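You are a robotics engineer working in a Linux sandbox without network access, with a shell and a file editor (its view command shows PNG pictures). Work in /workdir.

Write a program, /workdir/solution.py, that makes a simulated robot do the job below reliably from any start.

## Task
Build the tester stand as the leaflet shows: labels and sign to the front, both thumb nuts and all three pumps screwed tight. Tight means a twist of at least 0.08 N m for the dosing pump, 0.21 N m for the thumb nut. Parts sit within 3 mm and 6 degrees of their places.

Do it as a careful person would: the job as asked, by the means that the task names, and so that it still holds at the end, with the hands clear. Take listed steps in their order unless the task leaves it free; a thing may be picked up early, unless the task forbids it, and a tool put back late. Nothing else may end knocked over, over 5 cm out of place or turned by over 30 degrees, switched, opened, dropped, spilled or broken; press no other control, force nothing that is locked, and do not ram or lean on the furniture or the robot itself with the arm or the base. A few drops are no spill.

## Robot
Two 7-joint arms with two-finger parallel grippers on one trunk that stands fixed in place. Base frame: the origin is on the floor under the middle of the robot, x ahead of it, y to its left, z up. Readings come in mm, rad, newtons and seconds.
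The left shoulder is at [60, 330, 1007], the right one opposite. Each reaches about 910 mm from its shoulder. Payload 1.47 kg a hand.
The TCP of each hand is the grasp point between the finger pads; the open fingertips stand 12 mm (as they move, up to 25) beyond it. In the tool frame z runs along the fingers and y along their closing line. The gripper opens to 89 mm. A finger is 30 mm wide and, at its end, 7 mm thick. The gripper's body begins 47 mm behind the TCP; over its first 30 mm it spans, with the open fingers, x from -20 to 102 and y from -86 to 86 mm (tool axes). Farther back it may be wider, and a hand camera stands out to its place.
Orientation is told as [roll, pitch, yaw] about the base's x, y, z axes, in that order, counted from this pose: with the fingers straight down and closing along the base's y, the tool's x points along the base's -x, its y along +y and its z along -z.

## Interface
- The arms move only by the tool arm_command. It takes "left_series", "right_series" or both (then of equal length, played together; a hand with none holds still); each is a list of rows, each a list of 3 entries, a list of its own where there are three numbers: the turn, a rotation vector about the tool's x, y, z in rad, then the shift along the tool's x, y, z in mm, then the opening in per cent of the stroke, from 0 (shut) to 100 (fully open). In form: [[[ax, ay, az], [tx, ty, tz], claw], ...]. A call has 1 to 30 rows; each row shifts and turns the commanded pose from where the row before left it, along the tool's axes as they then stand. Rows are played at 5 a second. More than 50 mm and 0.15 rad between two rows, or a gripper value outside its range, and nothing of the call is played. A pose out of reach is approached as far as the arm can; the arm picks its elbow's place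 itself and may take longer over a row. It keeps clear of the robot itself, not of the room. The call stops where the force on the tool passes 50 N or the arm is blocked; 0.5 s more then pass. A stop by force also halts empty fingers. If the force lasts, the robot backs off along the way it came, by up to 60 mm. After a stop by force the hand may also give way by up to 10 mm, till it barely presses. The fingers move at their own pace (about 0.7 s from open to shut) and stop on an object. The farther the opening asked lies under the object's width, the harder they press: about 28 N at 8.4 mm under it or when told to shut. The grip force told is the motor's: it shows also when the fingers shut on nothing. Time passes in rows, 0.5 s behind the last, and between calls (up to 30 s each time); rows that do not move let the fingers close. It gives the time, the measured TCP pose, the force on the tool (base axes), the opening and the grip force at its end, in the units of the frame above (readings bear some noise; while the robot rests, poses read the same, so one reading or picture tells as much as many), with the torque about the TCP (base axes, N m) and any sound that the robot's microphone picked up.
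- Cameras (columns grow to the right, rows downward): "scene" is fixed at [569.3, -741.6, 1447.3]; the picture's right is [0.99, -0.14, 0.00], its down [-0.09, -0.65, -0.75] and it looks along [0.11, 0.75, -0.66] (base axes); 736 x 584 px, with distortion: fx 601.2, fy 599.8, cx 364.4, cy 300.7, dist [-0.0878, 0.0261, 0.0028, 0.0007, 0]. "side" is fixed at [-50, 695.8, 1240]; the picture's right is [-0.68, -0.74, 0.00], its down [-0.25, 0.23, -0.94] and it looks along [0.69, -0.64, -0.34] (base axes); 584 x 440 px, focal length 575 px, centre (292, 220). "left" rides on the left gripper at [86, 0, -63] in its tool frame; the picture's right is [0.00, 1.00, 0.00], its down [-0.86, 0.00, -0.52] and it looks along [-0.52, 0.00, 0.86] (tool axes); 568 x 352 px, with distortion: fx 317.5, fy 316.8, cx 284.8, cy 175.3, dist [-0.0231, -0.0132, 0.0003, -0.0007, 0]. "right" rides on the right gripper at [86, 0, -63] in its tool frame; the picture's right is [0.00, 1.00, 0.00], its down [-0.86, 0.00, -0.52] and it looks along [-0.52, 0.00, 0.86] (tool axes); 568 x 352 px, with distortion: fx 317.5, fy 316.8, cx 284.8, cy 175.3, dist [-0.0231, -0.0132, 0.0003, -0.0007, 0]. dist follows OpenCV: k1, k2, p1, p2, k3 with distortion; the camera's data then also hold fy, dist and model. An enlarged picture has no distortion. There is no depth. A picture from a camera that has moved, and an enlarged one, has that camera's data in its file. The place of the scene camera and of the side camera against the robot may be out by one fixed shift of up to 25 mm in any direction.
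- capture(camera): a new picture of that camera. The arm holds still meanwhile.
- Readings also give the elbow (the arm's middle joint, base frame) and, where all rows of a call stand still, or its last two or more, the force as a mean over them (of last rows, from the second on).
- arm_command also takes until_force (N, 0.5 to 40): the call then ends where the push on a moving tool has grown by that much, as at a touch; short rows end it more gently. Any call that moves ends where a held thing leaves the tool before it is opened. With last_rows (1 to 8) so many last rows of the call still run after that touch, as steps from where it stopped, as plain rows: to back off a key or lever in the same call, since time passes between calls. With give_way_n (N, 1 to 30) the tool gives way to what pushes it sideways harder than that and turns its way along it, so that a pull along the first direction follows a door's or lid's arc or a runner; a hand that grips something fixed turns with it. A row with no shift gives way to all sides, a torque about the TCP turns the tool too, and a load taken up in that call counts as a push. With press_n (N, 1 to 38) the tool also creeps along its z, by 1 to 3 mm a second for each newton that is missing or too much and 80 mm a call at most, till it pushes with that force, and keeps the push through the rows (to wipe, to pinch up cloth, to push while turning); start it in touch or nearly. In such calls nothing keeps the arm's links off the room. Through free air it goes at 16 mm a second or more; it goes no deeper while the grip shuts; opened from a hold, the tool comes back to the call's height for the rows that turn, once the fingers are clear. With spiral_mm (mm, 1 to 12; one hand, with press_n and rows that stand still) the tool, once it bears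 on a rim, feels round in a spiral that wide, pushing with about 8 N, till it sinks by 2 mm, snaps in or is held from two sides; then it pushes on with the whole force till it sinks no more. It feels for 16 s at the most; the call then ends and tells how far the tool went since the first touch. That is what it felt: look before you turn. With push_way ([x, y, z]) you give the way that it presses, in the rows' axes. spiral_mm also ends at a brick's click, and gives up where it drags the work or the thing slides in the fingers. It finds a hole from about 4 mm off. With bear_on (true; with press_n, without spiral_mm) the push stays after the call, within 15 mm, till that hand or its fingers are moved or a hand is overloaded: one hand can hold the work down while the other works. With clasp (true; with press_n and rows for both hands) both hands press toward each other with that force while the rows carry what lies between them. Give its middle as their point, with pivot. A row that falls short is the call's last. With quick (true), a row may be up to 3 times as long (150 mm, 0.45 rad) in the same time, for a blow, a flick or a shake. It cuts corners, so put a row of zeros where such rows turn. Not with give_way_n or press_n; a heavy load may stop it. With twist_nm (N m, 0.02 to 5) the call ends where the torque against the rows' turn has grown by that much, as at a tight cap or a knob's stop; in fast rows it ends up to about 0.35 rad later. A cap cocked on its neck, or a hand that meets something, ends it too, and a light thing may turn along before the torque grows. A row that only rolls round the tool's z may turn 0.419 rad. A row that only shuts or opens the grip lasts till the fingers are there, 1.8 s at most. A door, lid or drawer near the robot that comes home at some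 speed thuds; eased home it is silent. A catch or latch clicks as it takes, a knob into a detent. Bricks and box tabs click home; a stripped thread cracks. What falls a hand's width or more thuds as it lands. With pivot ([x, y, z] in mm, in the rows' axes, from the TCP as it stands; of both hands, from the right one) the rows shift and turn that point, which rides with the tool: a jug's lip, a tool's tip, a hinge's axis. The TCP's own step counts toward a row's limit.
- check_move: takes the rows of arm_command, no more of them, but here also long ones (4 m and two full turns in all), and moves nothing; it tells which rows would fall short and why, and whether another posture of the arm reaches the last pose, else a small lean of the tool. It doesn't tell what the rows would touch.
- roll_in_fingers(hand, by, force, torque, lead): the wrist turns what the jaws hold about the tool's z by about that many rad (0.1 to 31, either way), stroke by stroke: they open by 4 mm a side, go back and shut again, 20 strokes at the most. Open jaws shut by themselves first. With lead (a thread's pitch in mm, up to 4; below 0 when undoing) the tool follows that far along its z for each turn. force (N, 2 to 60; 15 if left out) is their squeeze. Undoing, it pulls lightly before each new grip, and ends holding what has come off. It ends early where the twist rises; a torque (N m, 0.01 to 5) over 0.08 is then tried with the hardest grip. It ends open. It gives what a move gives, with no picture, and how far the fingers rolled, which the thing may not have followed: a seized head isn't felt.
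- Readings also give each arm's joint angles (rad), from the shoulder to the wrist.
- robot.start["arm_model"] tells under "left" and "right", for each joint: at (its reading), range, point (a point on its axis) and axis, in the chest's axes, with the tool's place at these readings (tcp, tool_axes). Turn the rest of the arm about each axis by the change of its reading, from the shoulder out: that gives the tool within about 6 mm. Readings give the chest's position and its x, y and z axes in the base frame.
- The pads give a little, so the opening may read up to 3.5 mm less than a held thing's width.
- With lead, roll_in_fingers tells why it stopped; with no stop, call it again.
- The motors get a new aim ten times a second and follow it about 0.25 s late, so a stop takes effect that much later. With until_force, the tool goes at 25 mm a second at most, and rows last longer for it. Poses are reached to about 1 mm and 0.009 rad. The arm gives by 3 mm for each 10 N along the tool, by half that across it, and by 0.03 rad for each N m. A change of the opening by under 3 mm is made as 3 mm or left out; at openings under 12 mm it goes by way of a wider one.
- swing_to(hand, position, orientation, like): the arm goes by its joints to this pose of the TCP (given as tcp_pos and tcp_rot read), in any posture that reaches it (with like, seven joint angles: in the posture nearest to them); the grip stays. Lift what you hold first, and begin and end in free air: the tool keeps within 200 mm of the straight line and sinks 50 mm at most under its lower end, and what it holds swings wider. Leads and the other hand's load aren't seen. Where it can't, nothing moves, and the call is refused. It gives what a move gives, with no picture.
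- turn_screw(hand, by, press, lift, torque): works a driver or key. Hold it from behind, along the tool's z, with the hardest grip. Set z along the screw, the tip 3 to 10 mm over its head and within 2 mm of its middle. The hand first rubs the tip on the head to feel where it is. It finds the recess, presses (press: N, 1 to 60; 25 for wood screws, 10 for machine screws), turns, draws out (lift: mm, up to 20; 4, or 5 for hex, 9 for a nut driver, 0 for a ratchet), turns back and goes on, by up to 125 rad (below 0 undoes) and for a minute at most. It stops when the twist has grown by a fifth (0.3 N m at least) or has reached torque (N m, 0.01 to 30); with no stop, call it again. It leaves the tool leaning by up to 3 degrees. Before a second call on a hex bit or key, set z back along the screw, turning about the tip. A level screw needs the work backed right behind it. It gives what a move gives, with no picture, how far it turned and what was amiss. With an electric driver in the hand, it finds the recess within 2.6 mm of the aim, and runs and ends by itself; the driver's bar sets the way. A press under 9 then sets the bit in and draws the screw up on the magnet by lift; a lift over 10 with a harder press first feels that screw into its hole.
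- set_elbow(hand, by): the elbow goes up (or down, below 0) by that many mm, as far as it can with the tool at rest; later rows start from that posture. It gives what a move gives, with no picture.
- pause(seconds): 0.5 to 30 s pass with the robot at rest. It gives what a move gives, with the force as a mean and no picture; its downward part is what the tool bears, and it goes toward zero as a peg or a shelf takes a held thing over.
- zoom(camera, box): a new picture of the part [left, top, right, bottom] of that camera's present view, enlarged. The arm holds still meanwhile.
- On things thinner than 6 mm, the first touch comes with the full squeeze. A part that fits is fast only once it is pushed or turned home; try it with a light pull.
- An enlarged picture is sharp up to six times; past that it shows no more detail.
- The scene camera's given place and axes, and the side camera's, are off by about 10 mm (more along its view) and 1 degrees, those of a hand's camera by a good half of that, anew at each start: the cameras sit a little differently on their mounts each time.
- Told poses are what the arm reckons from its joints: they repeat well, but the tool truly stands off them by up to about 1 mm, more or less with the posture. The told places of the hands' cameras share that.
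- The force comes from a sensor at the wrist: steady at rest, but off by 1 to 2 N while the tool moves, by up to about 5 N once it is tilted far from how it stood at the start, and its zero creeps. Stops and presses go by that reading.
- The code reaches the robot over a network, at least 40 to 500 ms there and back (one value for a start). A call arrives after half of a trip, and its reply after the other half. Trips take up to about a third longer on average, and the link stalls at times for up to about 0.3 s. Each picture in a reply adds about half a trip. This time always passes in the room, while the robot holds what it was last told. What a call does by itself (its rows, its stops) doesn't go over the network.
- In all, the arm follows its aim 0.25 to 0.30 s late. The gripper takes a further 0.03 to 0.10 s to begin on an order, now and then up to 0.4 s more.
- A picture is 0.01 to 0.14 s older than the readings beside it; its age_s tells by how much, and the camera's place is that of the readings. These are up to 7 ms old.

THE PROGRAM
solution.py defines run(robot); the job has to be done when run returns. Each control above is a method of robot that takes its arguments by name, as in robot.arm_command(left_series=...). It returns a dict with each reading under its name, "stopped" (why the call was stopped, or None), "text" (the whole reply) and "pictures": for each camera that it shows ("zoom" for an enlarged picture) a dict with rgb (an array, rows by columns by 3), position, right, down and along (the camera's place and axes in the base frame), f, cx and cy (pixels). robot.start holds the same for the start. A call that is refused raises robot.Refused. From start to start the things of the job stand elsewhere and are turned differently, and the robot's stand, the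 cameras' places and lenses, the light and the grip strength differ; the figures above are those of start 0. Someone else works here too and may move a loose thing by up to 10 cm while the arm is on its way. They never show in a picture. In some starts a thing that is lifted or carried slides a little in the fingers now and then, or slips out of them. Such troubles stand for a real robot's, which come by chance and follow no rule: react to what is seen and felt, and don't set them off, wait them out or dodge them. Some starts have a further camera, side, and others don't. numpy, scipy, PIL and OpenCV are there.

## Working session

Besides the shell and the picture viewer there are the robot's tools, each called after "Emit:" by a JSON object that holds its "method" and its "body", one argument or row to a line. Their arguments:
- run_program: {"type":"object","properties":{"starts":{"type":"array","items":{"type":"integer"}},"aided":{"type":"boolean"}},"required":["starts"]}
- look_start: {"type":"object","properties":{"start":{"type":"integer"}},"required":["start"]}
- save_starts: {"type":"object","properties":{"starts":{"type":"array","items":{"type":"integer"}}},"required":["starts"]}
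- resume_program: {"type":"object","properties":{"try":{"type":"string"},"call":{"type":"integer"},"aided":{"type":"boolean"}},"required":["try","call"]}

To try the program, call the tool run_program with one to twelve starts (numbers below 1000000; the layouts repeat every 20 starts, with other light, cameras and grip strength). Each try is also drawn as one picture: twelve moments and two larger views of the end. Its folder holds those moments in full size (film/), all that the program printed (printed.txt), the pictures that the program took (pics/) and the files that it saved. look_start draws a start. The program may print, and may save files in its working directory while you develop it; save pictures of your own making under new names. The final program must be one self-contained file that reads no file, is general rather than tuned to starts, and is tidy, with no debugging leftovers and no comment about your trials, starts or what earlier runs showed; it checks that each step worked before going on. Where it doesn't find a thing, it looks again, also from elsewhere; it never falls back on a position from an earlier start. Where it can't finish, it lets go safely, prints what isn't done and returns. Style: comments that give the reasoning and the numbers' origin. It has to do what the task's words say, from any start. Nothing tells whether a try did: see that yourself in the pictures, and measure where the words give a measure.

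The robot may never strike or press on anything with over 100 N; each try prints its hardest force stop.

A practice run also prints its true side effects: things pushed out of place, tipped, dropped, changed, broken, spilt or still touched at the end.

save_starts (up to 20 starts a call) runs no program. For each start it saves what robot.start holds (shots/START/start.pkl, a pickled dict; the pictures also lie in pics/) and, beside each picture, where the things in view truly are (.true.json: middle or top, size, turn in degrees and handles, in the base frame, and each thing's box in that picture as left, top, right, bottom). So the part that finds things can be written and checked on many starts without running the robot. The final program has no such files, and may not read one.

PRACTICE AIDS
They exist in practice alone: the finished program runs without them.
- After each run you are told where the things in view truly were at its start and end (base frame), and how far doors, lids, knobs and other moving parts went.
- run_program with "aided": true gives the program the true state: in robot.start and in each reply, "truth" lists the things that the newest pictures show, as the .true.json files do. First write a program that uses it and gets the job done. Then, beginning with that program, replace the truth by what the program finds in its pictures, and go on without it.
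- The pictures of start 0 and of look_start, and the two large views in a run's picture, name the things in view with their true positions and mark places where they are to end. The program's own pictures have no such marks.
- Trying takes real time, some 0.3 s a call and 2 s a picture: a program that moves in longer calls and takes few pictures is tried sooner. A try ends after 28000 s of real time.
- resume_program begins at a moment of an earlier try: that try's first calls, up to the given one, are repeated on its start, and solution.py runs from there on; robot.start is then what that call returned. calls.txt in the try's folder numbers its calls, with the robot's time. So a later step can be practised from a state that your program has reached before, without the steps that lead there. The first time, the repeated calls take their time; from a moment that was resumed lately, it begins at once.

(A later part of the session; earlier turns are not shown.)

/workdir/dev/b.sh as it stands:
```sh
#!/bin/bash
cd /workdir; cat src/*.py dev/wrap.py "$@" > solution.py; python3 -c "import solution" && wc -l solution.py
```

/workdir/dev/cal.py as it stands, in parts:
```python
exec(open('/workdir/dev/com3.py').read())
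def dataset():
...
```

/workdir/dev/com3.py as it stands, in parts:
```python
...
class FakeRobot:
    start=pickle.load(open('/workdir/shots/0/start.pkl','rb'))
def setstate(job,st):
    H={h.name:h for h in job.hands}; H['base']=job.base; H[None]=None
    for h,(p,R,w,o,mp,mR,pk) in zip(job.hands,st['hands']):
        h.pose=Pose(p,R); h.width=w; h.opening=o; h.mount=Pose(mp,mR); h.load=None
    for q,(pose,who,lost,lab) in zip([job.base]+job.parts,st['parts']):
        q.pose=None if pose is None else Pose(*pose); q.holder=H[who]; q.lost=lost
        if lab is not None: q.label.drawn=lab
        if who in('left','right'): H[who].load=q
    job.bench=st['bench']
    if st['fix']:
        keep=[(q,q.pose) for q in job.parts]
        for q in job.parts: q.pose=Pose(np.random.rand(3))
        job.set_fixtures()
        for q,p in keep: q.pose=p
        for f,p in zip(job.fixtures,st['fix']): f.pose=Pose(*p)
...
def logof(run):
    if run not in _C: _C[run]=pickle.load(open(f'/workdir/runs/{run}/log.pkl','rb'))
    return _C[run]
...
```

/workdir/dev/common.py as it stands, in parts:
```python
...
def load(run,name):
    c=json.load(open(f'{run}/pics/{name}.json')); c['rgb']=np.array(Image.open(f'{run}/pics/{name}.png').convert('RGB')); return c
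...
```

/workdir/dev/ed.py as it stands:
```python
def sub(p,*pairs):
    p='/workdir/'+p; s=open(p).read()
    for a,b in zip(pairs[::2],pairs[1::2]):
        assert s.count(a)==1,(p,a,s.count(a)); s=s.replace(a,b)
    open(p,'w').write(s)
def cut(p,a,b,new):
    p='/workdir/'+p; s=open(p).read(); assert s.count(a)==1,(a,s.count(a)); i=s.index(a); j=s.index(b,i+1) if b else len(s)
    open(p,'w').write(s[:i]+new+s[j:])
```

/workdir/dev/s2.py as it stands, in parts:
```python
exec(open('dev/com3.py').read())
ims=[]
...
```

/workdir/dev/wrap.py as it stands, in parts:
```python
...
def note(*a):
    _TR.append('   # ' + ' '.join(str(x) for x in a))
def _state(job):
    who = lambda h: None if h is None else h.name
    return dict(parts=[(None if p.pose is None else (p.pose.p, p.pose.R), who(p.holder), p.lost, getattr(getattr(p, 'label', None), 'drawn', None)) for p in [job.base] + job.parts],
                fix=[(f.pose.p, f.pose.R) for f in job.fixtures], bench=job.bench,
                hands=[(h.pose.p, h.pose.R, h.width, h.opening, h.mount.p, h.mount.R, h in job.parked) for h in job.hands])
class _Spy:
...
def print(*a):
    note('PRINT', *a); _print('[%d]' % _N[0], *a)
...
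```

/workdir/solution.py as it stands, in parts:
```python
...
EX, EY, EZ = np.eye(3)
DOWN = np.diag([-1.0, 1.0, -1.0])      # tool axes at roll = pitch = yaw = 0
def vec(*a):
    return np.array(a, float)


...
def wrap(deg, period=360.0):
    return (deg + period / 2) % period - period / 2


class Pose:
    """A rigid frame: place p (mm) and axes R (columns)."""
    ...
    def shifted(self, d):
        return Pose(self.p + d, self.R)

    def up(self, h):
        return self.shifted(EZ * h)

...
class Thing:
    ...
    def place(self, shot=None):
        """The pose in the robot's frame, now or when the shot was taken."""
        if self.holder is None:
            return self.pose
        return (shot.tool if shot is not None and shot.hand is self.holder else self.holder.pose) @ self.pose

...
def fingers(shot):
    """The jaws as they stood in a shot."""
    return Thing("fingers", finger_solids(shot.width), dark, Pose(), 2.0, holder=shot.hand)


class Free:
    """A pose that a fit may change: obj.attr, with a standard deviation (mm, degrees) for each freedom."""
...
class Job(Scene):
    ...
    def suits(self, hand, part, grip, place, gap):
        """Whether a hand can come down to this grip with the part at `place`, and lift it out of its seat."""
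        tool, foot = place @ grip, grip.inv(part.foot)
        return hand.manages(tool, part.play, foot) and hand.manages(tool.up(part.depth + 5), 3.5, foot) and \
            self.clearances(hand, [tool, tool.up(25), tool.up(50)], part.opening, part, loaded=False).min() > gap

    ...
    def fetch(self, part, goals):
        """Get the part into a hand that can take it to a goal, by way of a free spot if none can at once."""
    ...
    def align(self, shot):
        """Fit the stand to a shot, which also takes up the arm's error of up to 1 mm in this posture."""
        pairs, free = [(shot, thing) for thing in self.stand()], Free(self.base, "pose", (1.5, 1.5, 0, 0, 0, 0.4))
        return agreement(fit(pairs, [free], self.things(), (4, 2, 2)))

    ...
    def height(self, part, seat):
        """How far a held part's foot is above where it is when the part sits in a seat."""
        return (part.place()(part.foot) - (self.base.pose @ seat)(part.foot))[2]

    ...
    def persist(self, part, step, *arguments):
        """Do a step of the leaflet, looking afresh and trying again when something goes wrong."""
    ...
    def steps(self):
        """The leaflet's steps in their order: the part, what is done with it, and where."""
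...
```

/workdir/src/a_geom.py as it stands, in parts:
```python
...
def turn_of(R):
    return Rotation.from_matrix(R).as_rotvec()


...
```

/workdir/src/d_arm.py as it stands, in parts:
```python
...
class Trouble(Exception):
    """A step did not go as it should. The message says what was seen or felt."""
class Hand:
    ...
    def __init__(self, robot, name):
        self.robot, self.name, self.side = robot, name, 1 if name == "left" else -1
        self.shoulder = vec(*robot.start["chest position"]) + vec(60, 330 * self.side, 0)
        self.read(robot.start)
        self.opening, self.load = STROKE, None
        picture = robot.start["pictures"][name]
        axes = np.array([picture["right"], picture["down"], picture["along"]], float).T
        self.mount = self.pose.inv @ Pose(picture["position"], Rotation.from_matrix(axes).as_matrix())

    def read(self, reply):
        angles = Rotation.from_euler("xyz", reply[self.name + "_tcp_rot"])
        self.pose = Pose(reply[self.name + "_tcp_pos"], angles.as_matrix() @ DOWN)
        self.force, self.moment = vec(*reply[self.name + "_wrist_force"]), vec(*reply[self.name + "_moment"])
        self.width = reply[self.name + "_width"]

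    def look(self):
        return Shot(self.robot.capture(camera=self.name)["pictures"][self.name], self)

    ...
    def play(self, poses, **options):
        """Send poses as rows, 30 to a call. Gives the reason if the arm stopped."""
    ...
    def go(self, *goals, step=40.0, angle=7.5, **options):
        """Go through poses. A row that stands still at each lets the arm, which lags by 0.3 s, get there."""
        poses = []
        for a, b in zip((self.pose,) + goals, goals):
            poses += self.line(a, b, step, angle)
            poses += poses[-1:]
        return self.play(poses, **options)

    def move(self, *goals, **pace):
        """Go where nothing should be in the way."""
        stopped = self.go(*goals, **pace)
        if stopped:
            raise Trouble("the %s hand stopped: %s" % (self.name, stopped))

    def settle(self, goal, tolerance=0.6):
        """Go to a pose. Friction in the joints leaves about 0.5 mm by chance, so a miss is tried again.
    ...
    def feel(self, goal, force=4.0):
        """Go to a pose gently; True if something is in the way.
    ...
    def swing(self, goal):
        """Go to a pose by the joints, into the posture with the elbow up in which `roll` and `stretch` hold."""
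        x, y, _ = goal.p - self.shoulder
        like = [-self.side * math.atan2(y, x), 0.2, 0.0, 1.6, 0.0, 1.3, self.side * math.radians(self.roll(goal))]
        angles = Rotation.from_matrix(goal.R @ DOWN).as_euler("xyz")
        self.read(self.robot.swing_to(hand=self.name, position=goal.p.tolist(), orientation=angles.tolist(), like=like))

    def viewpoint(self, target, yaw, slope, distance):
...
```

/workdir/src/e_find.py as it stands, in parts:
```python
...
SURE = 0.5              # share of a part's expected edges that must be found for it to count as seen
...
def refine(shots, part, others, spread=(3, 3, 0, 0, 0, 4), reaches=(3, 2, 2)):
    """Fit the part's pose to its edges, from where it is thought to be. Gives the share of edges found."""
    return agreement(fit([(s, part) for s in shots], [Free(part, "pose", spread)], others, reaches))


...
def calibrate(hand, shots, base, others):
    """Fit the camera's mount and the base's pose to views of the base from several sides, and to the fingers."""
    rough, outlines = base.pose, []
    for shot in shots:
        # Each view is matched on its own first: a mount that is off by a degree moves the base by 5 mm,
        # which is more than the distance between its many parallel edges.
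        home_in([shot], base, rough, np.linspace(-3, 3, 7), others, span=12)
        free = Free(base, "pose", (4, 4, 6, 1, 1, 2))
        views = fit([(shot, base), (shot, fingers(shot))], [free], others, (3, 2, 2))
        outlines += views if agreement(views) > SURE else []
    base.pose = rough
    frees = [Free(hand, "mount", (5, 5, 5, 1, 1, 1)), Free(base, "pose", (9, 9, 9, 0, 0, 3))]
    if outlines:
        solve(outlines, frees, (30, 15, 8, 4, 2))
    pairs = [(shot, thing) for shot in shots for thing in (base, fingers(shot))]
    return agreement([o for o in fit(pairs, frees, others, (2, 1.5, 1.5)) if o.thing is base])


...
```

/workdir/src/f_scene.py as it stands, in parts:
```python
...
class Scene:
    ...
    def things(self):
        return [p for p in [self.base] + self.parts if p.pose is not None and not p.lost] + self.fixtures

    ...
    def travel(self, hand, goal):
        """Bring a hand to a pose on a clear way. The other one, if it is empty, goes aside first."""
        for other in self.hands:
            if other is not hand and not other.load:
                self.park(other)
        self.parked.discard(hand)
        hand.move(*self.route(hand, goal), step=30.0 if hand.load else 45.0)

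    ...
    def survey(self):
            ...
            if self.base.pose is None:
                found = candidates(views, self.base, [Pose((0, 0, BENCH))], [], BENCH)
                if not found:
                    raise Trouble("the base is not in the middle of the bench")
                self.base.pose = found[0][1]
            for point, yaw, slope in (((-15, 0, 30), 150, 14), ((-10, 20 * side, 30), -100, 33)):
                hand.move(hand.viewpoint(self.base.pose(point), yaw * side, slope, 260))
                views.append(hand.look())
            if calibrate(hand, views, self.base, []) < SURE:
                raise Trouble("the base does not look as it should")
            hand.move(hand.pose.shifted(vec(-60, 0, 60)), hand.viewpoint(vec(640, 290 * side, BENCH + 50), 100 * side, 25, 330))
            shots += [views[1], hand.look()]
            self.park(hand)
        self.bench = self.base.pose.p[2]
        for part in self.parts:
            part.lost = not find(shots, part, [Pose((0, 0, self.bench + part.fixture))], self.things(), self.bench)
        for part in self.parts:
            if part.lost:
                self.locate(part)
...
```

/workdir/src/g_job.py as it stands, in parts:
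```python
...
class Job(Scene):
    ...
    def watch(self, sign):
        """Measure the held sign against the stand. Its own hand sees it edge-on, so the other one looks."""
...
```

View /workdir/pics/m.png

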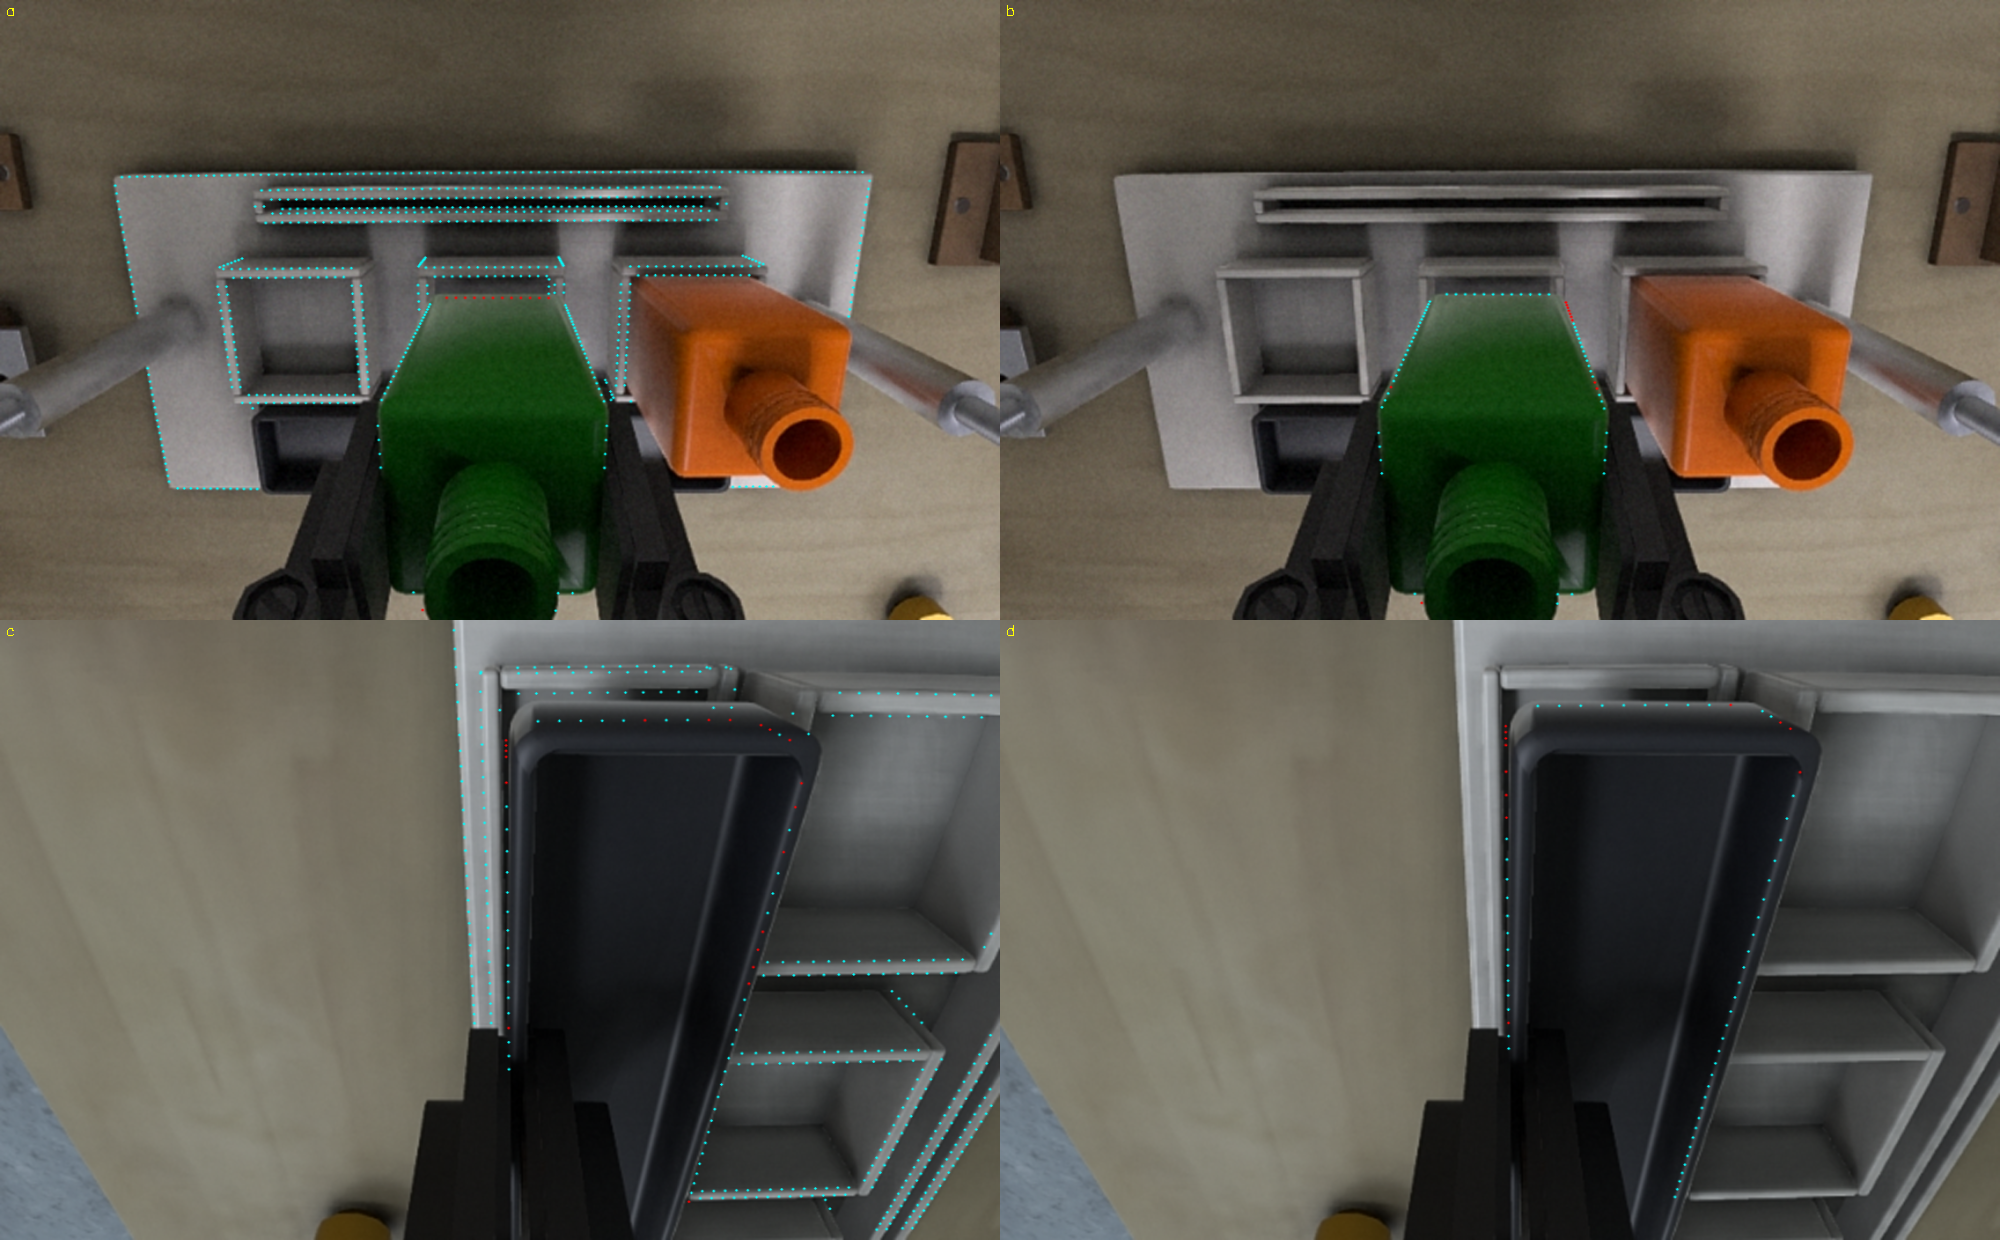

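```bash
cd /workdir && cat > /tmp/e.py <<'E'
exec(open('dev/ed.py').read())
sub('src/d_arm.py',
'''        self.shoulder = vec(*robot.start["chest position"]) + vec(60, 330 * self.side, 0)
        self.read(robot.start)
''','''        self.shoulder = vec(*robot.start["chest position"]) + vec(60, 330 * self.side, 0)
        self.offset = np.zeros(3)       # added to the told place, so that both arms agree on where things are
        self.read(robot.start)
''',
'''        self.pose = Pose(reply[self.name + "_tcp_pos"], angles.as_matrix() @ DOWN)
''','''        self.pose = Pose(self.offset + reply[self.name + "_tcp_pos"], angles.as_matrix() @ DOWN)
''',
'''    def look(self):
''','''    def rebase(self, shift, shots):
        """Shift all that this arm has told and will tell about its place."""
        self.offset, self.shoulder, self.pose = self.offset + shift, self.shoulder + shift, self.pose.shifted(shift)
        for shot in shots:
            shot.tool = shot.tool.shifted(shift * (shot.hand is self))

    def look(self):
''',
'''        self.read(self.robot.swing_to(hand=self.name, position=goal.p.tolist(), orientation=angles.tolist(), like=like))
''','''        self.read(self.robot.swing_to(hand=self.name, position=(goal.p - self.offset).tolist(),
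                                      orientation=angles.tolist(), like=like))
''')
sub('src/e_find.py',
'''    pairs = [(shot, thing) for shot in shots for thing in (base, fingers(shot))]
''','''    pairs = [(shot, thing) for shot in shots for thing in (base, fingers(shot))]
    frees += [Free(shot, "tool", (0.5, 0.5, 0.5, 0.1, 0.1, 0.1)) for shot in shots]     # the arm's error in each posture
''')
sub('src/f_scene.py',
'''            if calibrate(hand, views, self.base, []) < SURE:
                raise Trouble("the base does not look as it should")
''','''            first = self.base.pose
            if calibrate(hand, views, self.base, []) < SURE:
                raise Trouble("the base does not look as it should")
            if hand is self.hands[1]:
                # The arms may differ by 4 mm on where the base is. All places are kept as the first one has them.
                hand.rebase(first.p - self.base.pose.p, shots + views)
                self.base.pose = first
''')
sub('dev/wrap.py','h.mount.R, h in job.parked) for h in job.hands])','h.mount.R, h in job.parked) for h in job.hands], offs=[h.offset for h in job.hands])')
sub('dev/com3.py',"    job.bench=st['bench']\n","    job.bench=st['bench']\n    for h,o in zip(job.hands,st.get('offs',[np.zeros(3)]*2)): h.shoulder=h.shoulder+o-h.offset; h.offset=o\n    job.parked={h for h,x in zip(job.hands,st['hands']) if x[6]}\n")
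E
python3 /tmp/e.py
cat > dev/res.py <<'E'
# usage: res.py RUN CHECKPOINT experiment.py   -> builds solution.py for resume_program, prints the call number
import sys,pickle,base64,subprocess,re
run,ck,exp=sys.argv[1],int(sys.argv[2]),sys.argv[3]
L,CK=pickle.load(open(f'/workdir/runs/{run}/log.pkl','rb'))
n,st=CK[ck]
s0=pickle.load(open('/workdir/shots/0/start.pkl','rb'))
start={k:v for k,v in s0.items() if k.endswith(('tcp_pos','tcp_rot','wrist_force','moment','width')) or k=='chest position'}
start['pictures']={h:{k:[float(x) for x in s0['pictures'][h][k]] for k in('position','right','down','along')} for h in('left','right')}
src=open('/workdir/dev/com3.py').read(); ss=src[src.index('def setstate'):src.index('_C={}')]
import numpy as np
def plain(x):
    if isinstance(x,np.ndarray): return x.tolist()
    if isinstance(x,dict): return {k:plain(v) for k,v in x.items()}
    if isinstance(x,(list,tuple)): return [plain(v) for v in x]
    if isinstance(x,np.generic): return x.item()
    return x
open('/tmp/res_extra.py','w').write(f'''
_ST={plain(st)!r}
_ST['offs']=[np.array(o) for o in _ST.get('offs',[[0.,0,0]]*2)]
_START={plain(start)!r}
{ss}
def _run(spy):
    spy.start=_START
    job=Job(spy); setstate(job,_ST)
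    r=spy.pause(seconds=0.5)
    for h in job.hands: h.read(r)
    experiment(job)
'''+open(exp).read())
subprocess.run(['/workdir/dev/b.sh','/tmp/res_extra.py']); print('resume',run,'call',n, [c[0] for c in CK])
E
cat > dev/x1.py <<'E'
def lower(job, part, seat, above, off, mode):
    hand = part.holder
    def tool(height):
        return (job.base.pose @ seat @ part.pose.inv).up(above + height).shifted(vec(*off, 0))
    hand.move(tool(part.depth + 8))
    hand.settle(tool(part.depth + 3))
    hand.feel(tool(-3))
    s0 = job.height(part, seat) - above; t0 = None
    way = (hand.pose.R.T @ -EZ).tolist()
    if s0 > 3:
        if mode == 'spiral':
            r = hand.play([hand.pose] * 2, press_n=8, spiral_mm=4, push_way=way)
        elif mode == 'give':
            r = hand.go(tool(-3), step=3.0, until_force=9, give_way_n=2)
        elif mode == 'hard':
            r = hand.go(tool(-3), step=2.0, until_force=10)
    else: r = ''
    e = (job.base.pose @ seat).inv @ part.place()
    print(part.name, off, mode, 'first %.1f then %.1f' % (s0, job.height(part, seat) - above), e, hand.force, str(r)[-150:])
    hand.move(hand.pose.up(part.depth + 5 - job.height(part, seat) + above), step=10.0)
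def trial(job, part, seats, above, tests):
    job.fetch(part, [job.base.pose @ s.up(above) for s in seats])
    hand = part.holder
    seat = next(s for gap in (5.0, 0.0) for s in seats if job.suits(hand, part, part.pose.inv, job.base.pose @ s.up(above), gap))
    for off, mode in tests:
        job.travel(hand, (job.base.pose @ seat @ part.pose.inv).up(above + part.depth + 20))
        shot = hand.look(); job.align(shot)
        refine([shot], part, job.things(), (1.5, 0.3, 1.0, 0, 1.5 * (part.period > 0 and not isinstance(part, Pump)), 0))
        note(part.pose)
        lower(job, part, seat, above, off, mode)
TESTS = [(o, m) for m in ('spiral', 'give', 'hard') for o in ((2, 0), (0, -2.5), (-3, 2))]
def experiment(job):
    for (part, step, where), above in zip(list(job.steps())[:2], (0, 0)):
        trial(job, part, where, above, TESTS)
        job.persist(part, step, where)
E
python3 dev/res.py 026_start44 0 dev/x1.py
```

```text
1690 solution.py
resume 026_start44 call 33 [33, 50, 69, 138, 156, 175, 231, 314, 378, 430, 485, 496]
```

Emit:
{"method": "resume_program", "body": {
  "try": "026_start44",
  "call": 33
}}

```text
start 44: the program ran to its end; ended at 415 s after 235 calls; force stops 0; side effects: none; picture: runs/027_start44/film.png
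truly, at the start (base frame, mm): tester bottle middle [574.0, 296.0, 792.0], turned -74.0 degrees; tester bottle middle [609.0, 414.0, 792.0], turned -105.0 degrees; tester bottle middle [559.0, 200.0, 792.0], turned -104.0 degrees; locking plate middle [685.0, 330.0, 758.0], turned -90.0 degrees; drip tray middle [651.0, -296.0, 749.0], turned -89.0 degrees; tester sign middle [770.0, 290.0, 841.0], turned -90.0 degrees; dosing pump middle [748.0, -230.0, 812.0], turned -90.0 degrees; dosing pump middle [748.0, -300.0, 812.0], turned -90.0 degrees; dosing pump middle [748.0, -370.0, 812.0], turned -90.0 degrees; thumb nut middle [549.0, -212.0, 748.0], turned -61.0 degrees; thumb nut middle [577.0, -282.0, 748.0], turned -76.0 degrees; tester stand base middle [700.0, 0.0, 801.0], turned -90.0 degrees
truly, at the end (base frame, mm): tester bottle middle [574.0, 296.0, 792.0], turned -74.0 degrees; tester bottle middle [609.0, 414.0, 792.0], turned -105.0 degrees; tester bottle middle [707.0, -72.0, 806.0], turned -91.0 degrees; locking plate middle [685.0, 330.0, 758.0], turned -90.0 degrees; drip tray middle [657.0, 0.0, 763.0], turned -91.0 degrees; tester sign middle [770.0, 290.0, 841.0], turned -90.0 degrees; dosing pump middle [748.0, -230.0, 812.0], turned -90.0 degrees; dosing pump middle [748.0, -300.0, 812.0], turned -90.0 degrees; dosing pump middle [748.0, -370.0, 812.0], turned -90.0 degrees; thumb nut middle [549.0, -212.0, 748.0], turned -61.0 degrees; thumb nut middle [577.0, -282.0, 748.0], turned -76.0 degrees; tester stand base middle [698.0, 0.0, 801.0], turned -91.0 degrees; leaflet middle [957.0, 123.0, 873.0], turned -83.0 degrees
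 and bears again, or is held from two sides; the commanded pose is now the measured one
[28] drip tray (0, -2.5) spiral first 2.2 then 2.2 (0.1, -2.7, 2.2; yaw -0.1, tilt 0.8) [-0.4 -0.2  0.4] 
[37] drip tray (-3, 2) spiral first 5.6 then -1.2 (-1.2, 1.3, -1.2; yaw -0.4, tilt 0.6) [-0.3  0.1  0.5] stopped in row 2 (right hand): it sank and bears again, or is held from two sides; the commanded pose is now the measured one
[48] drip tray (2, 0) give first 4.6 then 3.7 (2.9, 0.7, 3.7; yaw -0.3, tilt 0.2) [-1.9  0.2  6.5] None
[56] drip tray (0, -2.5) give first 2.1 then 2.1 (-0.1, -2.5, 2.1; yaw -0.1, tilt 0.8) [-0.3 -0.1  0.4] 
[66] drip tray (-3, 2) give first 5.4 then 3.5 (-0.5, 3.6, 3.5; yaw -0.0, tilt 0.8) [3.  0.6 4.3] None
[76] drip tray (2, 0) hard first 5.2 then 3.5 (3.4, 1.0, 3.5; yaw 0.2, tilt 0.1) [-1.3 -0.8  8.2] None
[86] drip tray (0, -2.5) hard first 5.5 then 2.0 (-1.2, -2.6, 2.0; yaw -0.3, tilt 0.3) [-2.6  0.8  7.1] None
[97] drip tray (-3, 2) hard first 5.7 then 5.2 (-2.5, 2.2, 5.2; yaw 0.1, tilt 0.4) [-0.5  0.   1.7] row 6 (right hand): the force on the tool changed by as much as was asked; the commanded pose now lies on the row's line, as far along as the tool got
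[128] orange bottle (2, 0) spiral first 19.2 then 1.5 (-0.6, 0.9, 1.5; yaw -0.3, tilt 1.7) [ 4.  -7.3  8. ] None
[140] orange bottle (0, -2.5) spiral first 22.3 then 0.7 (0.2, 2.8, 0.7; yaw 0.3, tilt 1.9) [-0.7 -0.3 -0.3] stopped in row 2 (right hand): it sank and bears again, or is held from two sides; the commanded pose is now the measured one
[150] orange bottle (-3, 2) spiral first 1.1 then 1.1 (-1.4, 1.1, 1.1; yaw 0.0, tilt 0.3) [ 0.4 -0.6  0.1] 
[162] orange bottle (2, 0) give first 18.3 then 0.4 (0.7, 0.1, 0.4; yaw -0.2, tilt 0.5) [-2.   0.1  0.3] None
[175] orange bottle (0, -2.5) give first 18.5 then 0.9 (-1.3, -0.8, 0.9; yaw 0.3, tilt 0.3) [-1.6  4.   3.1] None
[186] orange bottle (-3, 2) give first 20.3 then 1.4 (-1.2, 0.5, 1.4; yaw 0.2, tilt 0.3) [-0.1 -2.4  4.9] None
[198] orange bottle (2, 0) hard first 19.1 then 18.3 (0.9, 0.3, 18.3; yaw 0.2, tilt 0.6) [-1.7 -0.3 -1.1] row 5 (right hand): the force on the tool changed by as much as was asked; the commanded pose now lies on the row's line, as far along as the tool got
[208] orange bottle (0, -2.5) hard first 18.8 then 0.6 (0.5, -0.7, 0.6; yaw 0.1, tilt 0.5) [-2.3  3.5  5.2] None
[222] orange bottle (-3, 2) hard first 5.6 then 0.4 (-1.7, 0.6, 0.4; yaw -0.1, tilt 0.1) [ 4.  -2.7  0.4] None
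calls 235 shots 24 wall 383
```

```bash
cd /workdir && head -3 runs/027_start44/printed.txt | cut -c1-300; grep -v "arm_ . n=2 " runs/027_start44/trace.txt | grep -B3 -A2 "spiral_mm" | cut -c1-330
```

```text
[20] drip tray (2, 0) spiral first 5.4 then -0.5 (-0.2, -1.3, -0.5; yaw 0.0, tilt 0.4) [ 0.1 -0.2  0.9] stopped in row 2 (right hand): it sank and bears again, or is held from two sides; the commanded pose is now the measured one
[28] drip tray (0, -2.5) spiral first 2.2 then 2.2 (0.1, -2.7, 2.2; yaw -0.1, tilt 0.8) [-0.4 -0.2  0.4] 
[37] drip tray (-3, 2) spiral first 5.6 then -1.2 (-1.2, 1.3, -1.2; yaw -0.4, tilt 0.6) [-0.3  0.1  0.5] stopped in row 2 (right hand): it sank and bears again, or is held from two sides; the commanded pose is now the measured one
```

```bash
cd /workdir && grep -B2 -A3 "spiral_mm" runs/027_start44/trace.txt | cut -c1-400; grep align runs/027_start44/trace.txt; sed -n 1,40p runs/027_start44/trace.txt | cut -c1-200
```

```text
18 t=118.8 arm_ r n=2  (644.7, 28.9, 792.5; yaw -90.0, tilt 0.4) F[-0.2 -0.3 -0.1] M[ 0.05 -0.03  0.  ] w=2.8
19 t=120.4 arm_ r n=7 {'until_force': 4.0} (645.0, 30.1, 790.6; yaw -89.4, tilt 0.7) F[-0.2 -0.7  0.7] M[0.07 0.   0.01] w=2.8 STOP stopped in row 5 (right hand): the force on the tool changed by as much as was asked; the commanded pose now l
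20 t=126.6 arm_ r n=2 {'press_n': 8, 'spiral_mm': 4} (642.2, 28.1, 784.6; yaw -89.6, tilt 0.8) F[ 0.1 -0.2  0.9] M[ 0.04  0.02 -0.03] w=2.8 STOP stopped in row 2 (right hand): it sank and bears again, or is held from two sides; the commanded pose is now t
   # PRINT drip tray (2, 0) spiral first 5.4 then -0.5 (-0.2, -1.3, -0.5; yaw 0.0, tilt 0.4) [ 0.1 -0.2  0.9] stopped in row 2 (right hand): it sank and bears again, or is held from two sides; the commanded pose is now the measured one
21 t=127.9 arm_ r n=3  (641.7, 28.0, 795.7; yaw -89.5, tilt 0.8) F[-0.1 -0.3 -0.2] M[ 0.06 -0.02  0.  ] w=2.8
22 t=128.9 arm_ r n=2  (643.2, 29.3, 811.9; yaw -89.5, tilt 0.5) F[-0.1  0.   0. ] M[0.01 0.   0.  ] w=2.8
--
35 t=143.0 arm_ r n=2  (639.7, 30.4, 792.9; yaw -89.7, tilt 0.6) F[-0.2 -0.3 -0.3] M[ 0.05 -0.02 -0.01] w=2.8
36 t=144.5 arm_ r n=7 {'until_force': 4.0} (640.1, 30.4, 790.8; yaw -89.7, tilt 0.5) F[-0.2 -0.6  0.9] M[ 0.1  -0.02 -0.01] w=2.8 STOP stopped in row 4 (right hand): the force on the tool changed by as much as was asked; the commanded pose now l
37 t=150.0 arm_ r n=2 {'press_n': 8, 'spiral_mm': 4} (641.6, 29.4, 784.1; yaw -90.0, tilt 0.1) F[-0.3  0.1  0.5] M[-0.07  0.   -0.03] w=2.8 STOP stopped in row 2 (right hand): it sank and bears again, or is held from two sides; the commanded pose is now t
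   # PRINT drip tray (-3, 2) spiral first 5.6 then -1.2 (-1.2, 1.3, -1.2; yaw -0.4, tilt 0.6) [-0.3  0.1  0.5] stopped in row 2 (right hand): it sank and bears again, or is held from two sides; the commanded pose is now the measured one
38 t=151.3 arm_ r n=3  (642.2, 28.3, 796.5; yaw -90.0, tilt 0.2) F[-0.1 -0.1 -0.3] M[ 0.02  0.   -0.02] w=2.8
39 t=152.4 arm_ r n=2  (643.0, 28.3, 811.0; yaw -89.5, tilt 0.6) F[ 0.  -0.1 -0.2] M[ 0.02  0.01 -0.01] w=2.8
--
126 t=257.9 arm_ r n=2  (712.2, -78.7, 855.7; yaw -90.1, tilt 15.2) F[ 0.   0.2 -1.8] M[-0.02  0.01 -0.02] w=42.8
127 t=259.3 arm_ r n=14 {'until_force': 4.0} (711.3, -78.3, 853.3; yaw -89.9, tilt 15.1) F[-2.1  0.  -1.9] M[-0.01  0.14  0.02] w=42.8 STOP stopped in row 3 (right hand): the force on the tool changed by as much as was asked; the commanded pose now l
128 t=277.7 arm_ r n=2 {'press_n': 8, 'spiral_mm': 4} (707.0, -78.2, 835.5; yaw -90.4, tilt 15.7) F[ 4.  -7.3  8. ] M[-0.17 -0.14  0.  ] w=42.8
   # PRINT orange bottle (2, 0) spiral first 19.2 then 1.5 (-0.6, 0.9, 1.5; yaw -0.3, tilt 1.7) [ 4.  -7.3  8. ] None
129 t=279.2 arm_ r n=4  (704.2, -75.5, 850.6; yaw -90.3, tilt 15.0) F[ 5.2 -3.7 -3.3] M[-0.32 -0.39 -0.22] w=42.4
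130 t=280.3 arm_ r n=2  (706.6, -73.0, 876.3; yaw -89.5, tilt 16.4) F[ 0.3 -0.3 -1.9] M[ 0.05  0.04 -0.02] w=42.8
--
138 t=288.6 arm_ r n=2  (709.1, -82.1, 856.4; yaw -90.6, tilt 16.5) F[ 0.   0.1 -0.7] M[ 0.   -0.05 -0.03] w=42.8
139 t=290.1 arm_ r n=14 {'until_force': 4.0} (708.9, -82.2, 856.4; yaw -90.6, tilt 16.5) F[0.  0.  0.1] M[-0.01 -0.01 -0.03] w=42.8 STOP stopped in row 4 (right hand): the force on the tool changed by as much as was asked; the commanded pose now l
140 t=295.3 arm_ r n=2 {'press_n': 8, 'spiral_mm': 4} (709.3, -79.1, 834.6; yaw -90.4, tilt 18.2) F[-0.7 -0.3 -0.3] M[ 0.02 -0.04 -0.03] w=42.8 STOP stopped in row 2 (right hand): it sank and bears again, or is held from two sides; the commanded pose is now t
   # PRINT orange bottle (0, -2.5) spiral first 22.3 then 0.7 (0.2, 2.8, 0.7; yaw 0.3, tilt 1.9) [-0.7 -0.3 -0.3] stopped in row 2 (right hand): it sank and bears again, or is held from two sides; the commanded pose is now the measured one
141 t=296.8 arm_ r n=4  (709.1, -79.2, 860.9; yaw -90.4, tilt 18.1) F[-0.2 -0.1 -1.9] M[ 0.02 -0.02 -0.03] w=42.8
142 t=297.9 arm_ r n=2  (708.6, -79.6, 876.3; yaw -90.8, tilt 16.4) F[-0.2  0.1 -1.8] M[ 0.   -0.02 -0.03] w=42.8
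   # align 0.72 cpu 0.1 (701.0, -2.1, 739.0; yaw 0.4, tilt 0.0)
   # align 0.77 cpu 0.1 (700.8, -2.4, 739.0; yaw 0.4, tilt 0.0)
   # align 0.76 cpu 0.1 (701.1, -2.6, 739.0; yaw 0.4, tilt 0.0)
   # align 0.77 cpu 0.1 (701.2, -2.6, 739.0; yaw 0.2, tilt 0.0)
   # align 0.77 cpu 0.1 (701.2, -2.6, 739.0; yaw 0.4, tilt 0.0)
   # align 0.76 cpu 0.1 (700.7, -2.6, 739.0; yaw 0.3, tilt 0.0)
   # align 0.68 cpu 0.1 (701.4, -2.9, 739.0; yaw 0.6, tilt 0.0)
   # align 0.53 cpu 0.1 (702.2, -3.3, 739.0; yaw 1.2, tilt 0.0)
   # align 0.72 cpu 0.1 (701.0, -2.8, 739.0; yaw 0.5, tilt 0.0)
   # align 0.75 cpu 0.1 (701.1, -3.0, 739.0; yaw 0.4, tilt 0.0)
   # align 0.89 cpu 0.1 (700.1, -1.4, 739.0; yaw -0.1, tilt 0.0)
   # align 0.77 cpu 0.1 (699.1, -1.5, 739.0; yaw -0.7, tilt 0.0)
   # align 0.86 cpu 0.1 (698.5, -1.1, 739.0; yaw -0.7, tilt 0.0)
   # align 0.88 cpu 0.1 (698.7, -0.7, 739.0; yaw -0.7, tilt 0.0)
   # align 0.87 cpu 0.1 (698.6, -0.9, 739.0; yaw -0.7, tilt 0.0)
   # align 0.87 cpu 0.1 (698.2, -0.6, 739.0; yaw -0.7, tilt 0.0)
   # align 0.87 cpu 0.1 (698.5, -0.6, 739.0; yaw -0.7, tilt 0.0)
   # align 0.86 cpu 0.1 (698.7, -0.8, 739.0; yaw -0.8, tilt 0.0)
   # align 0.88 cpu 0.1 (698.5, -0.8, 739.0; yaw -0.7, tilt 0.0)
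   # align 0.88 cpu 0.1 (697.7, -0.8, 739.0; yaw -0.9, tilt 0.0)
1 t=91.4 paus r n=0  (480.1, -400.0, 1022.4; yaw 180.0, tilt 0.3) F[-0.1 -0.1  0.1] M[ 0.01 -0.02 -0.01] w=88.8
2 t=93.3 arm_ l n=6  (480.1, 399.6, 1021.1; yaw 179.6, tilt 0.3) F[-0.3 -0.3 -0.3] M[ 0.05 -0.03  0.  ] w=88.8
3 t=96.8 arm_ r n=14  (633.6, -264.4, 841.1; yaw -88.6, tilt 0.1) F[ 0.2 -0.1  0.2] M[ 0.01  0.03 -0.01] w=88.8
4 t=0.0 capt r shot 0
   # refine ('drip tray', (648.6, -298.3, 739.0; yaw 1.2, tilt 0.0)) 0.8 cpu 0.0 
5 t=98.6 arm_ r n=1  (634.0, -263.9, 840.9; yaw -88.6, tilt 0.1) F[-0.1 -0.2  0.2] M[ 0.02 -0.02  0.  ] w=14.8
6 t=99.7 arm_ r n=2  (630.7, -267.2, 827.5; yaw -88.6, tilt 0.1) F[ 0.1 -0.1  0.2] M[0.01 0.02 0.  ] w=14.8
7 t=103.7 arm_ r n=16 {'until_force': 4.0} (630.9, -267.2, 771.3; yaw -89.2, tilt 0.3) F[ 0.  -0.2  0.2] M[0.01 0.   0.  ] w=14.8
8 t=105.0 arm_ r n=1  (631.0, -267.1, 771.4; yaw -89.2, tilt 0.3) F[ 0.3 -0.1  0.3] M[ 0.04  0.03 -0.01] w=2.8
9 t=106.2 arm_ r n=3  (630.7, -266.1, 785.6; yaw -88.6, tilt 0.1) F[ 0.1  0.  -0.4] M[ 0.    0.02 -0.01] w=2.8
10 t=110.6 arm_ r n=16  (641.3, 29.5, 811.7; yaw -90.2, tilt 0.3) F[-0.1  0.3 -0.3] M[-0.04 -0.02  0.  ] w=2.8
11 t=0.0 capt r shot 1
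   # align 0.72 cpu 0.1 (701.0, -2.1, 739.0; yaw 0.4, tilt 0.0)
   # refine ('drip tray', (-31.5, 17.0, 32.6; yaw -90.0, tilt 0.5)) 0.8 cpu 0.0 
   # (-31.5, 17.0, 32.6; yaw -90.0, tilt 0.5)
12 t=112.0 arm_ r n=2  (645.4, 28.7, 799.1; yaw -89.7, tilt 0.4) F[-0.3  0.1 -0.1] M[-0.01 -0.03  0.  ] w=2.8
13 t=113.1 arm_ r n=2  (643.9, 29.3, 794.2; yaw -89.7, tilt 1.1) F[-0.1 -0.2 -0.1] M[ 0.03 -0.01  0.  ] w=2.8
14 t=114.2 arm_ r n=2  (644.5, 30.2, 794.3; yaw -89.7, tilt 0.5) F[ 0.  -0.2 -0.2] M[ 0.03 -0.01  0.  ] w=2.8
15 t=115.3 arm_ r n=2  (645.3, 28.9, 794.4; yaw -89.1, tilt 0.7) F[ 0.   0.2 -0.1] M[-0.03  0.01  0.  ] w=2.8
16 t=116.4 arm_ r n=2  (644.1, 29.1, 794.4; yaw -90.0, tilt 0.4) F[ 0.   0.  -0.4] M[0.01 0.   0.  ] w=2.8
17 t=117.7 arm_ r n=5 {'until_force': 4.0} (643.7, 29.5, 790.4; yaw -90.0, tilt 0.5) F[-0.3 -0.1 -0.1] M[ 0.01 -0.02 -0.01] w=2.8 STOP stopped in row 3 (right hand): the force on the tool changed by a
18 t=118.8 arm_ r n=2  (644.7, 28.9, 792.5; yaw -90.0, tilt 0.4) F[-0.2 -0.3 -0.1] M[ 0.05 -0.03  0.  ] w=2.8
19 t=120.4 arm_ r n=7 {'until_force': 4.0} (645.0, 30.1, 790.6; yaw -89.4, tilt 0.7) F[-0.2 -0.7  0.7] M[0.07 0.   0.01] w=2.8 STOP stopped in row 5 (right hand): the force on the tool changed by as m
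20 t=126.6 arm_ r n=2 {'press_n': 8, 'spiral_mm': 4} (642.2, 28.1, 784.6; yaw -89.6, tilt 0.8) F[ 0.1 -0.2  0.9] M[ 0.04  0.02 -0.03] w=2.8 STOP stopped in row 2 (right hand): it sank and bears again,
   # PRINT drip tray (2, 0) spiral first 5.4 then -0.5 (-0.2, -1.3, -0.5; yaw 0.0, tilt 0.4) [ 0.1 -0.2  0.9] stopped in row 2 (right hand): it sank and bears again, or is held from two sides; the com
21 t=127.9 arm_ r n=3  (641.7, 28.0, 795.7; yaw -89.5, tilt 0.8) F[-0.1 -0.3 -0.2] M[ 0.06 -0.02  0.  ] w=2.8
22 t=128.9 arm_ r n=2  (643.2, 29.3, 811.9; yaw -89.5, tilt 0.5) F[-0.1  0.   0. ] M[0.01 0.   0.  ] w=2.8
23 t=0.0 capt r shot 2
   # align 0.77 cpu 0.1 (700.8, -2.4, 739.0; yaw 0.4, tilt 0.0)
   # refine ('drip tray', (-30.8, 17.0, 32.6; yaw -90.0, tilt 1.1)) 0.89 cpu 0.0 
   # (-30.8, 17.0, 32.6; yaw -90.0, tilt 1.1)
24 t=130.4 arm_ r n=2  (642.5, 26.1, 798.8; yaw -89.5, tilt 1.1) F[ 0.  -0.2 -0.3] M[0.04 0.   0.  ] w=2.8
25 t=131.5 arm_ r n=2  (642.5, 26.1, 794.3; yaw -90.0, tilt 1.1) F[ 0.  -0.2 -0.2] M[0.04 0.   0.  ] w=2.8
26 t=133.2 arm_ r n=5 {'until_force': 4.0} (642.2, 26.2, 787.1; yaw -89.6, tilt 1.9) F[-0.1 -0.3  0. ] M[0.05 0.   0.  ] w=2.8 STOP stopped in row 5 (right hand): the force on the tool changed by as m
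27 t=134.3 arm_ r n=2  (642.3, 26.2, 788.8; yaw -89.6, tilt 1.9) F[ 0.  -0.3 -0.3] M[0.05 0.   0.  ] w=2.8
28 t=135.7 arm_ r n=5 {'until_force': 4.0} (642.5, 26.4, 786.7; yaw -89.7, tilt 1.9) F[-0.4 -0.2  0.4] M[ 0.05 -0.03  0.01] w=2.8 STOP stopped in row 3 (right hand): the force on the tool changed by a
   # PRINT drip tray (0, -2.5) spiral first 2.2 then 2.2 (0.1, -2.7, 2.2; yaw -0.1, tilt 0.8) [-0.4 -0.2  0.4] 
29 t=136.8 arm_ r n=2  (642.3, 26.0, 795.6; yaw -89.7, tilt 1.6) F[-0.3 -0.2 -0.1] M[ 0.03 -0.03 -0.01] w=2.8
30 t=137.9 arm_ r n=2  (642.6, 29.1, 811.6; yaw -89.6, tilt 0.9) F[ 0.  -0.1 -0.2] M[0.03 0.01 0.  ] w=2.8
31 t=0.0 capt r shot 3
```

```bash
cd /workdir && tail -22 runs/026_start44/trace.txt | cut -c1-220; cat > dev/x2.py <<'E'
def SIGN(job, hand, sign, seat, tool):
    corner = Pose(sign.foot)
    def where(tag):
        e = (job.base.pose @ seat @ corner).inv @ sign.place() @ corner
        print(tag, 'corner', e.p, 'rot', np.degrees(turn_of(e.R)), 'F', hand.force, 'M', hand.moment)
    other = job.hands[1]
    def obs(tag):
        s = other.look(); keep = sign.pose
        job.align(s)
        sh = refine([s], sign, job.things(), (2, 1, 2, 0.3, 2, 0.3))
        where(tag + ' seen %.2f' % sh); sign.pose = keep
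    for k, x0 in enumerate((2.5, 2.5, 0.0)):
        hand.move(tool(x0, 4, 26, 3)); hand.settle(tool(x0, 4, 19, 3)); where('above')
        t = hand.feel(tool(x0, 4, 12, 3), 3.0); where('feel %s' % t)
        if t:
            P = hand.pose; back = job.base.pose.R[:, 0]
            if k == 0:
                rows = [P.shifted(-EZ * 0.8)] + [P.shifted(-EZ * (0.8 + 0.08 * i) - back * 0.4 * i) for i in range(1, 13)]
                print(hand.play(rows + rows[-1:]))
            else:
                rows = [P] * 2 + [P.shifted(-back * 0.4 * i) for i in range(1, 13)]
                print(hand.play(rows + rows[-1:], press_n=2, push_way=(P.R.T @ -EZ).tolist()))
            where('swept')
        obs('')
        hand.move(tool(0, 4, 32, 3), step=10.0); where('up'); job.watch(sign)
def experiment(job):
    part, step, where = list(job.steps())[-1]
    step(part, where)
E
python3 dev/res.py 026_start44 10 dev/x2.py
```

```text
483 t=894.4 arm_ l n=1  (710.6, 71.1, 874.0; yaw -7.0, tilt 0.3) F[-0.2 -0.1 -0.4] M[ 0.02 -0.01 -0.01] w=42.8
484 t=896.1 arm_ l n=5  (710.1, 71.2, 944.1; yaw -7.0, tilt 1.2) F[-0.3 -0.6 -0.4] M[ 0.08 -0.04 -0.02] w=42.8
   # PRINT dosing pump turned 726 yaw -6
485 t=0.0 capt l shot 55
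   # refine ('dosing pump', (10.5, 72.3, 107.0; yaw -4.0, tilt 0.0)) 1.0 cpu 0.0 
   # check dosing pump 1.0 (0.5, 0.4, 0.0; yaw 2.1, tilt 0.0)
   # ==== STEP sign call 485
486 t=900.5 arm_ l n=17  (769.2, 245.9, 996.7; yaw 89.9, tilt 49.9) F[-0.5 -1.8  1. ] M[ 0.29 -0.01  0.04] w=88.8
487 t=0.0 capt l shot 56
   # refine ('sign', (774.8, 289.7, 745.0; yaw -0.5, tilt 0.0)) 1.0 cpu 0.0 
488 t=902.3 arm_ l n=1  (769.2, 246.0, 996.1; yaw 89.7, tilt 49.8) F[-0.3 -1.5  1.1] M[0.28 0.   0.02] w=16.0
489 t=903.4 arm_ l n=2  (773.2, 245.5, 982.2; yaw 89.7, tilt 49.1) F[-0.6 -1.7  1.2] M[ 0.32 -0.04  0.05] w=15.5
490 t=907.1 arm_ l n=15 {'until_force': 4.0} (773.8, 245.2, 927.1; yaw 89.5, tilt 49.7) F[-0.3 -1.4  1.1] M[ 0.26 -0.02  0.02] w=15.5
491 t=908.4 arm_ l n=1  (771.0, 244.9, 926.8; yaw 89.8, tilt 49.8) F[-4.7 -0.7  2.7] M[0.3  0.69 0.25] w=4.8
492 t=910.0 arm_ l n=5  (770.0, 244.9, 955.7; yaw 89.0, tilt 49.9) F[-0.6 -1.6  0.5] M[ 0.25 -0.03  0.04] w=4.1
493 t=913.9 arm_ l n=15  (749.3, -49.4, 968.0; yaw 89.8, tilt 47.8) F[-0.6 -1.3  0.4] M[ 0.21 -0.03  0.05] w=4.1
494 t=918.4 arm_ r n=19  (657.7, -170.2, 992.9; yaw 54.9, tilt 27.0) F[ 0.3 -1.2 -0.9] M[0.2  0.   0.03] w=88.8
495 t=0.0 capt r shot 57
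   # align 0.78 cpu 0.3 (700.5, -0.2, 739.0; yaw -0.2, tilt 0.0)
   # refine ('sign', (-168.3, -1.1, 84.9; yaw 90.1, tilt 49.2)) 0.74 cpu 0.0 
   # watch (58.4, 1.3, 47.5; yaw 0.0, tilt 2.9) [ 58.4  -78.64  45.55]
496 t=923.7 arm_ r n=19  (480.2, -400.0, 1022.3; yaw -179.7, tilt 0.0) F[ 0.  -0.6 -0.1] M[ 0.09  0.   -0.01] w=88.8
1683 solution.py
resume 026_start44 call 485 [33, 50, 69, 138, 156, 175, 231, 314, 378, 430, 485, 496]
```

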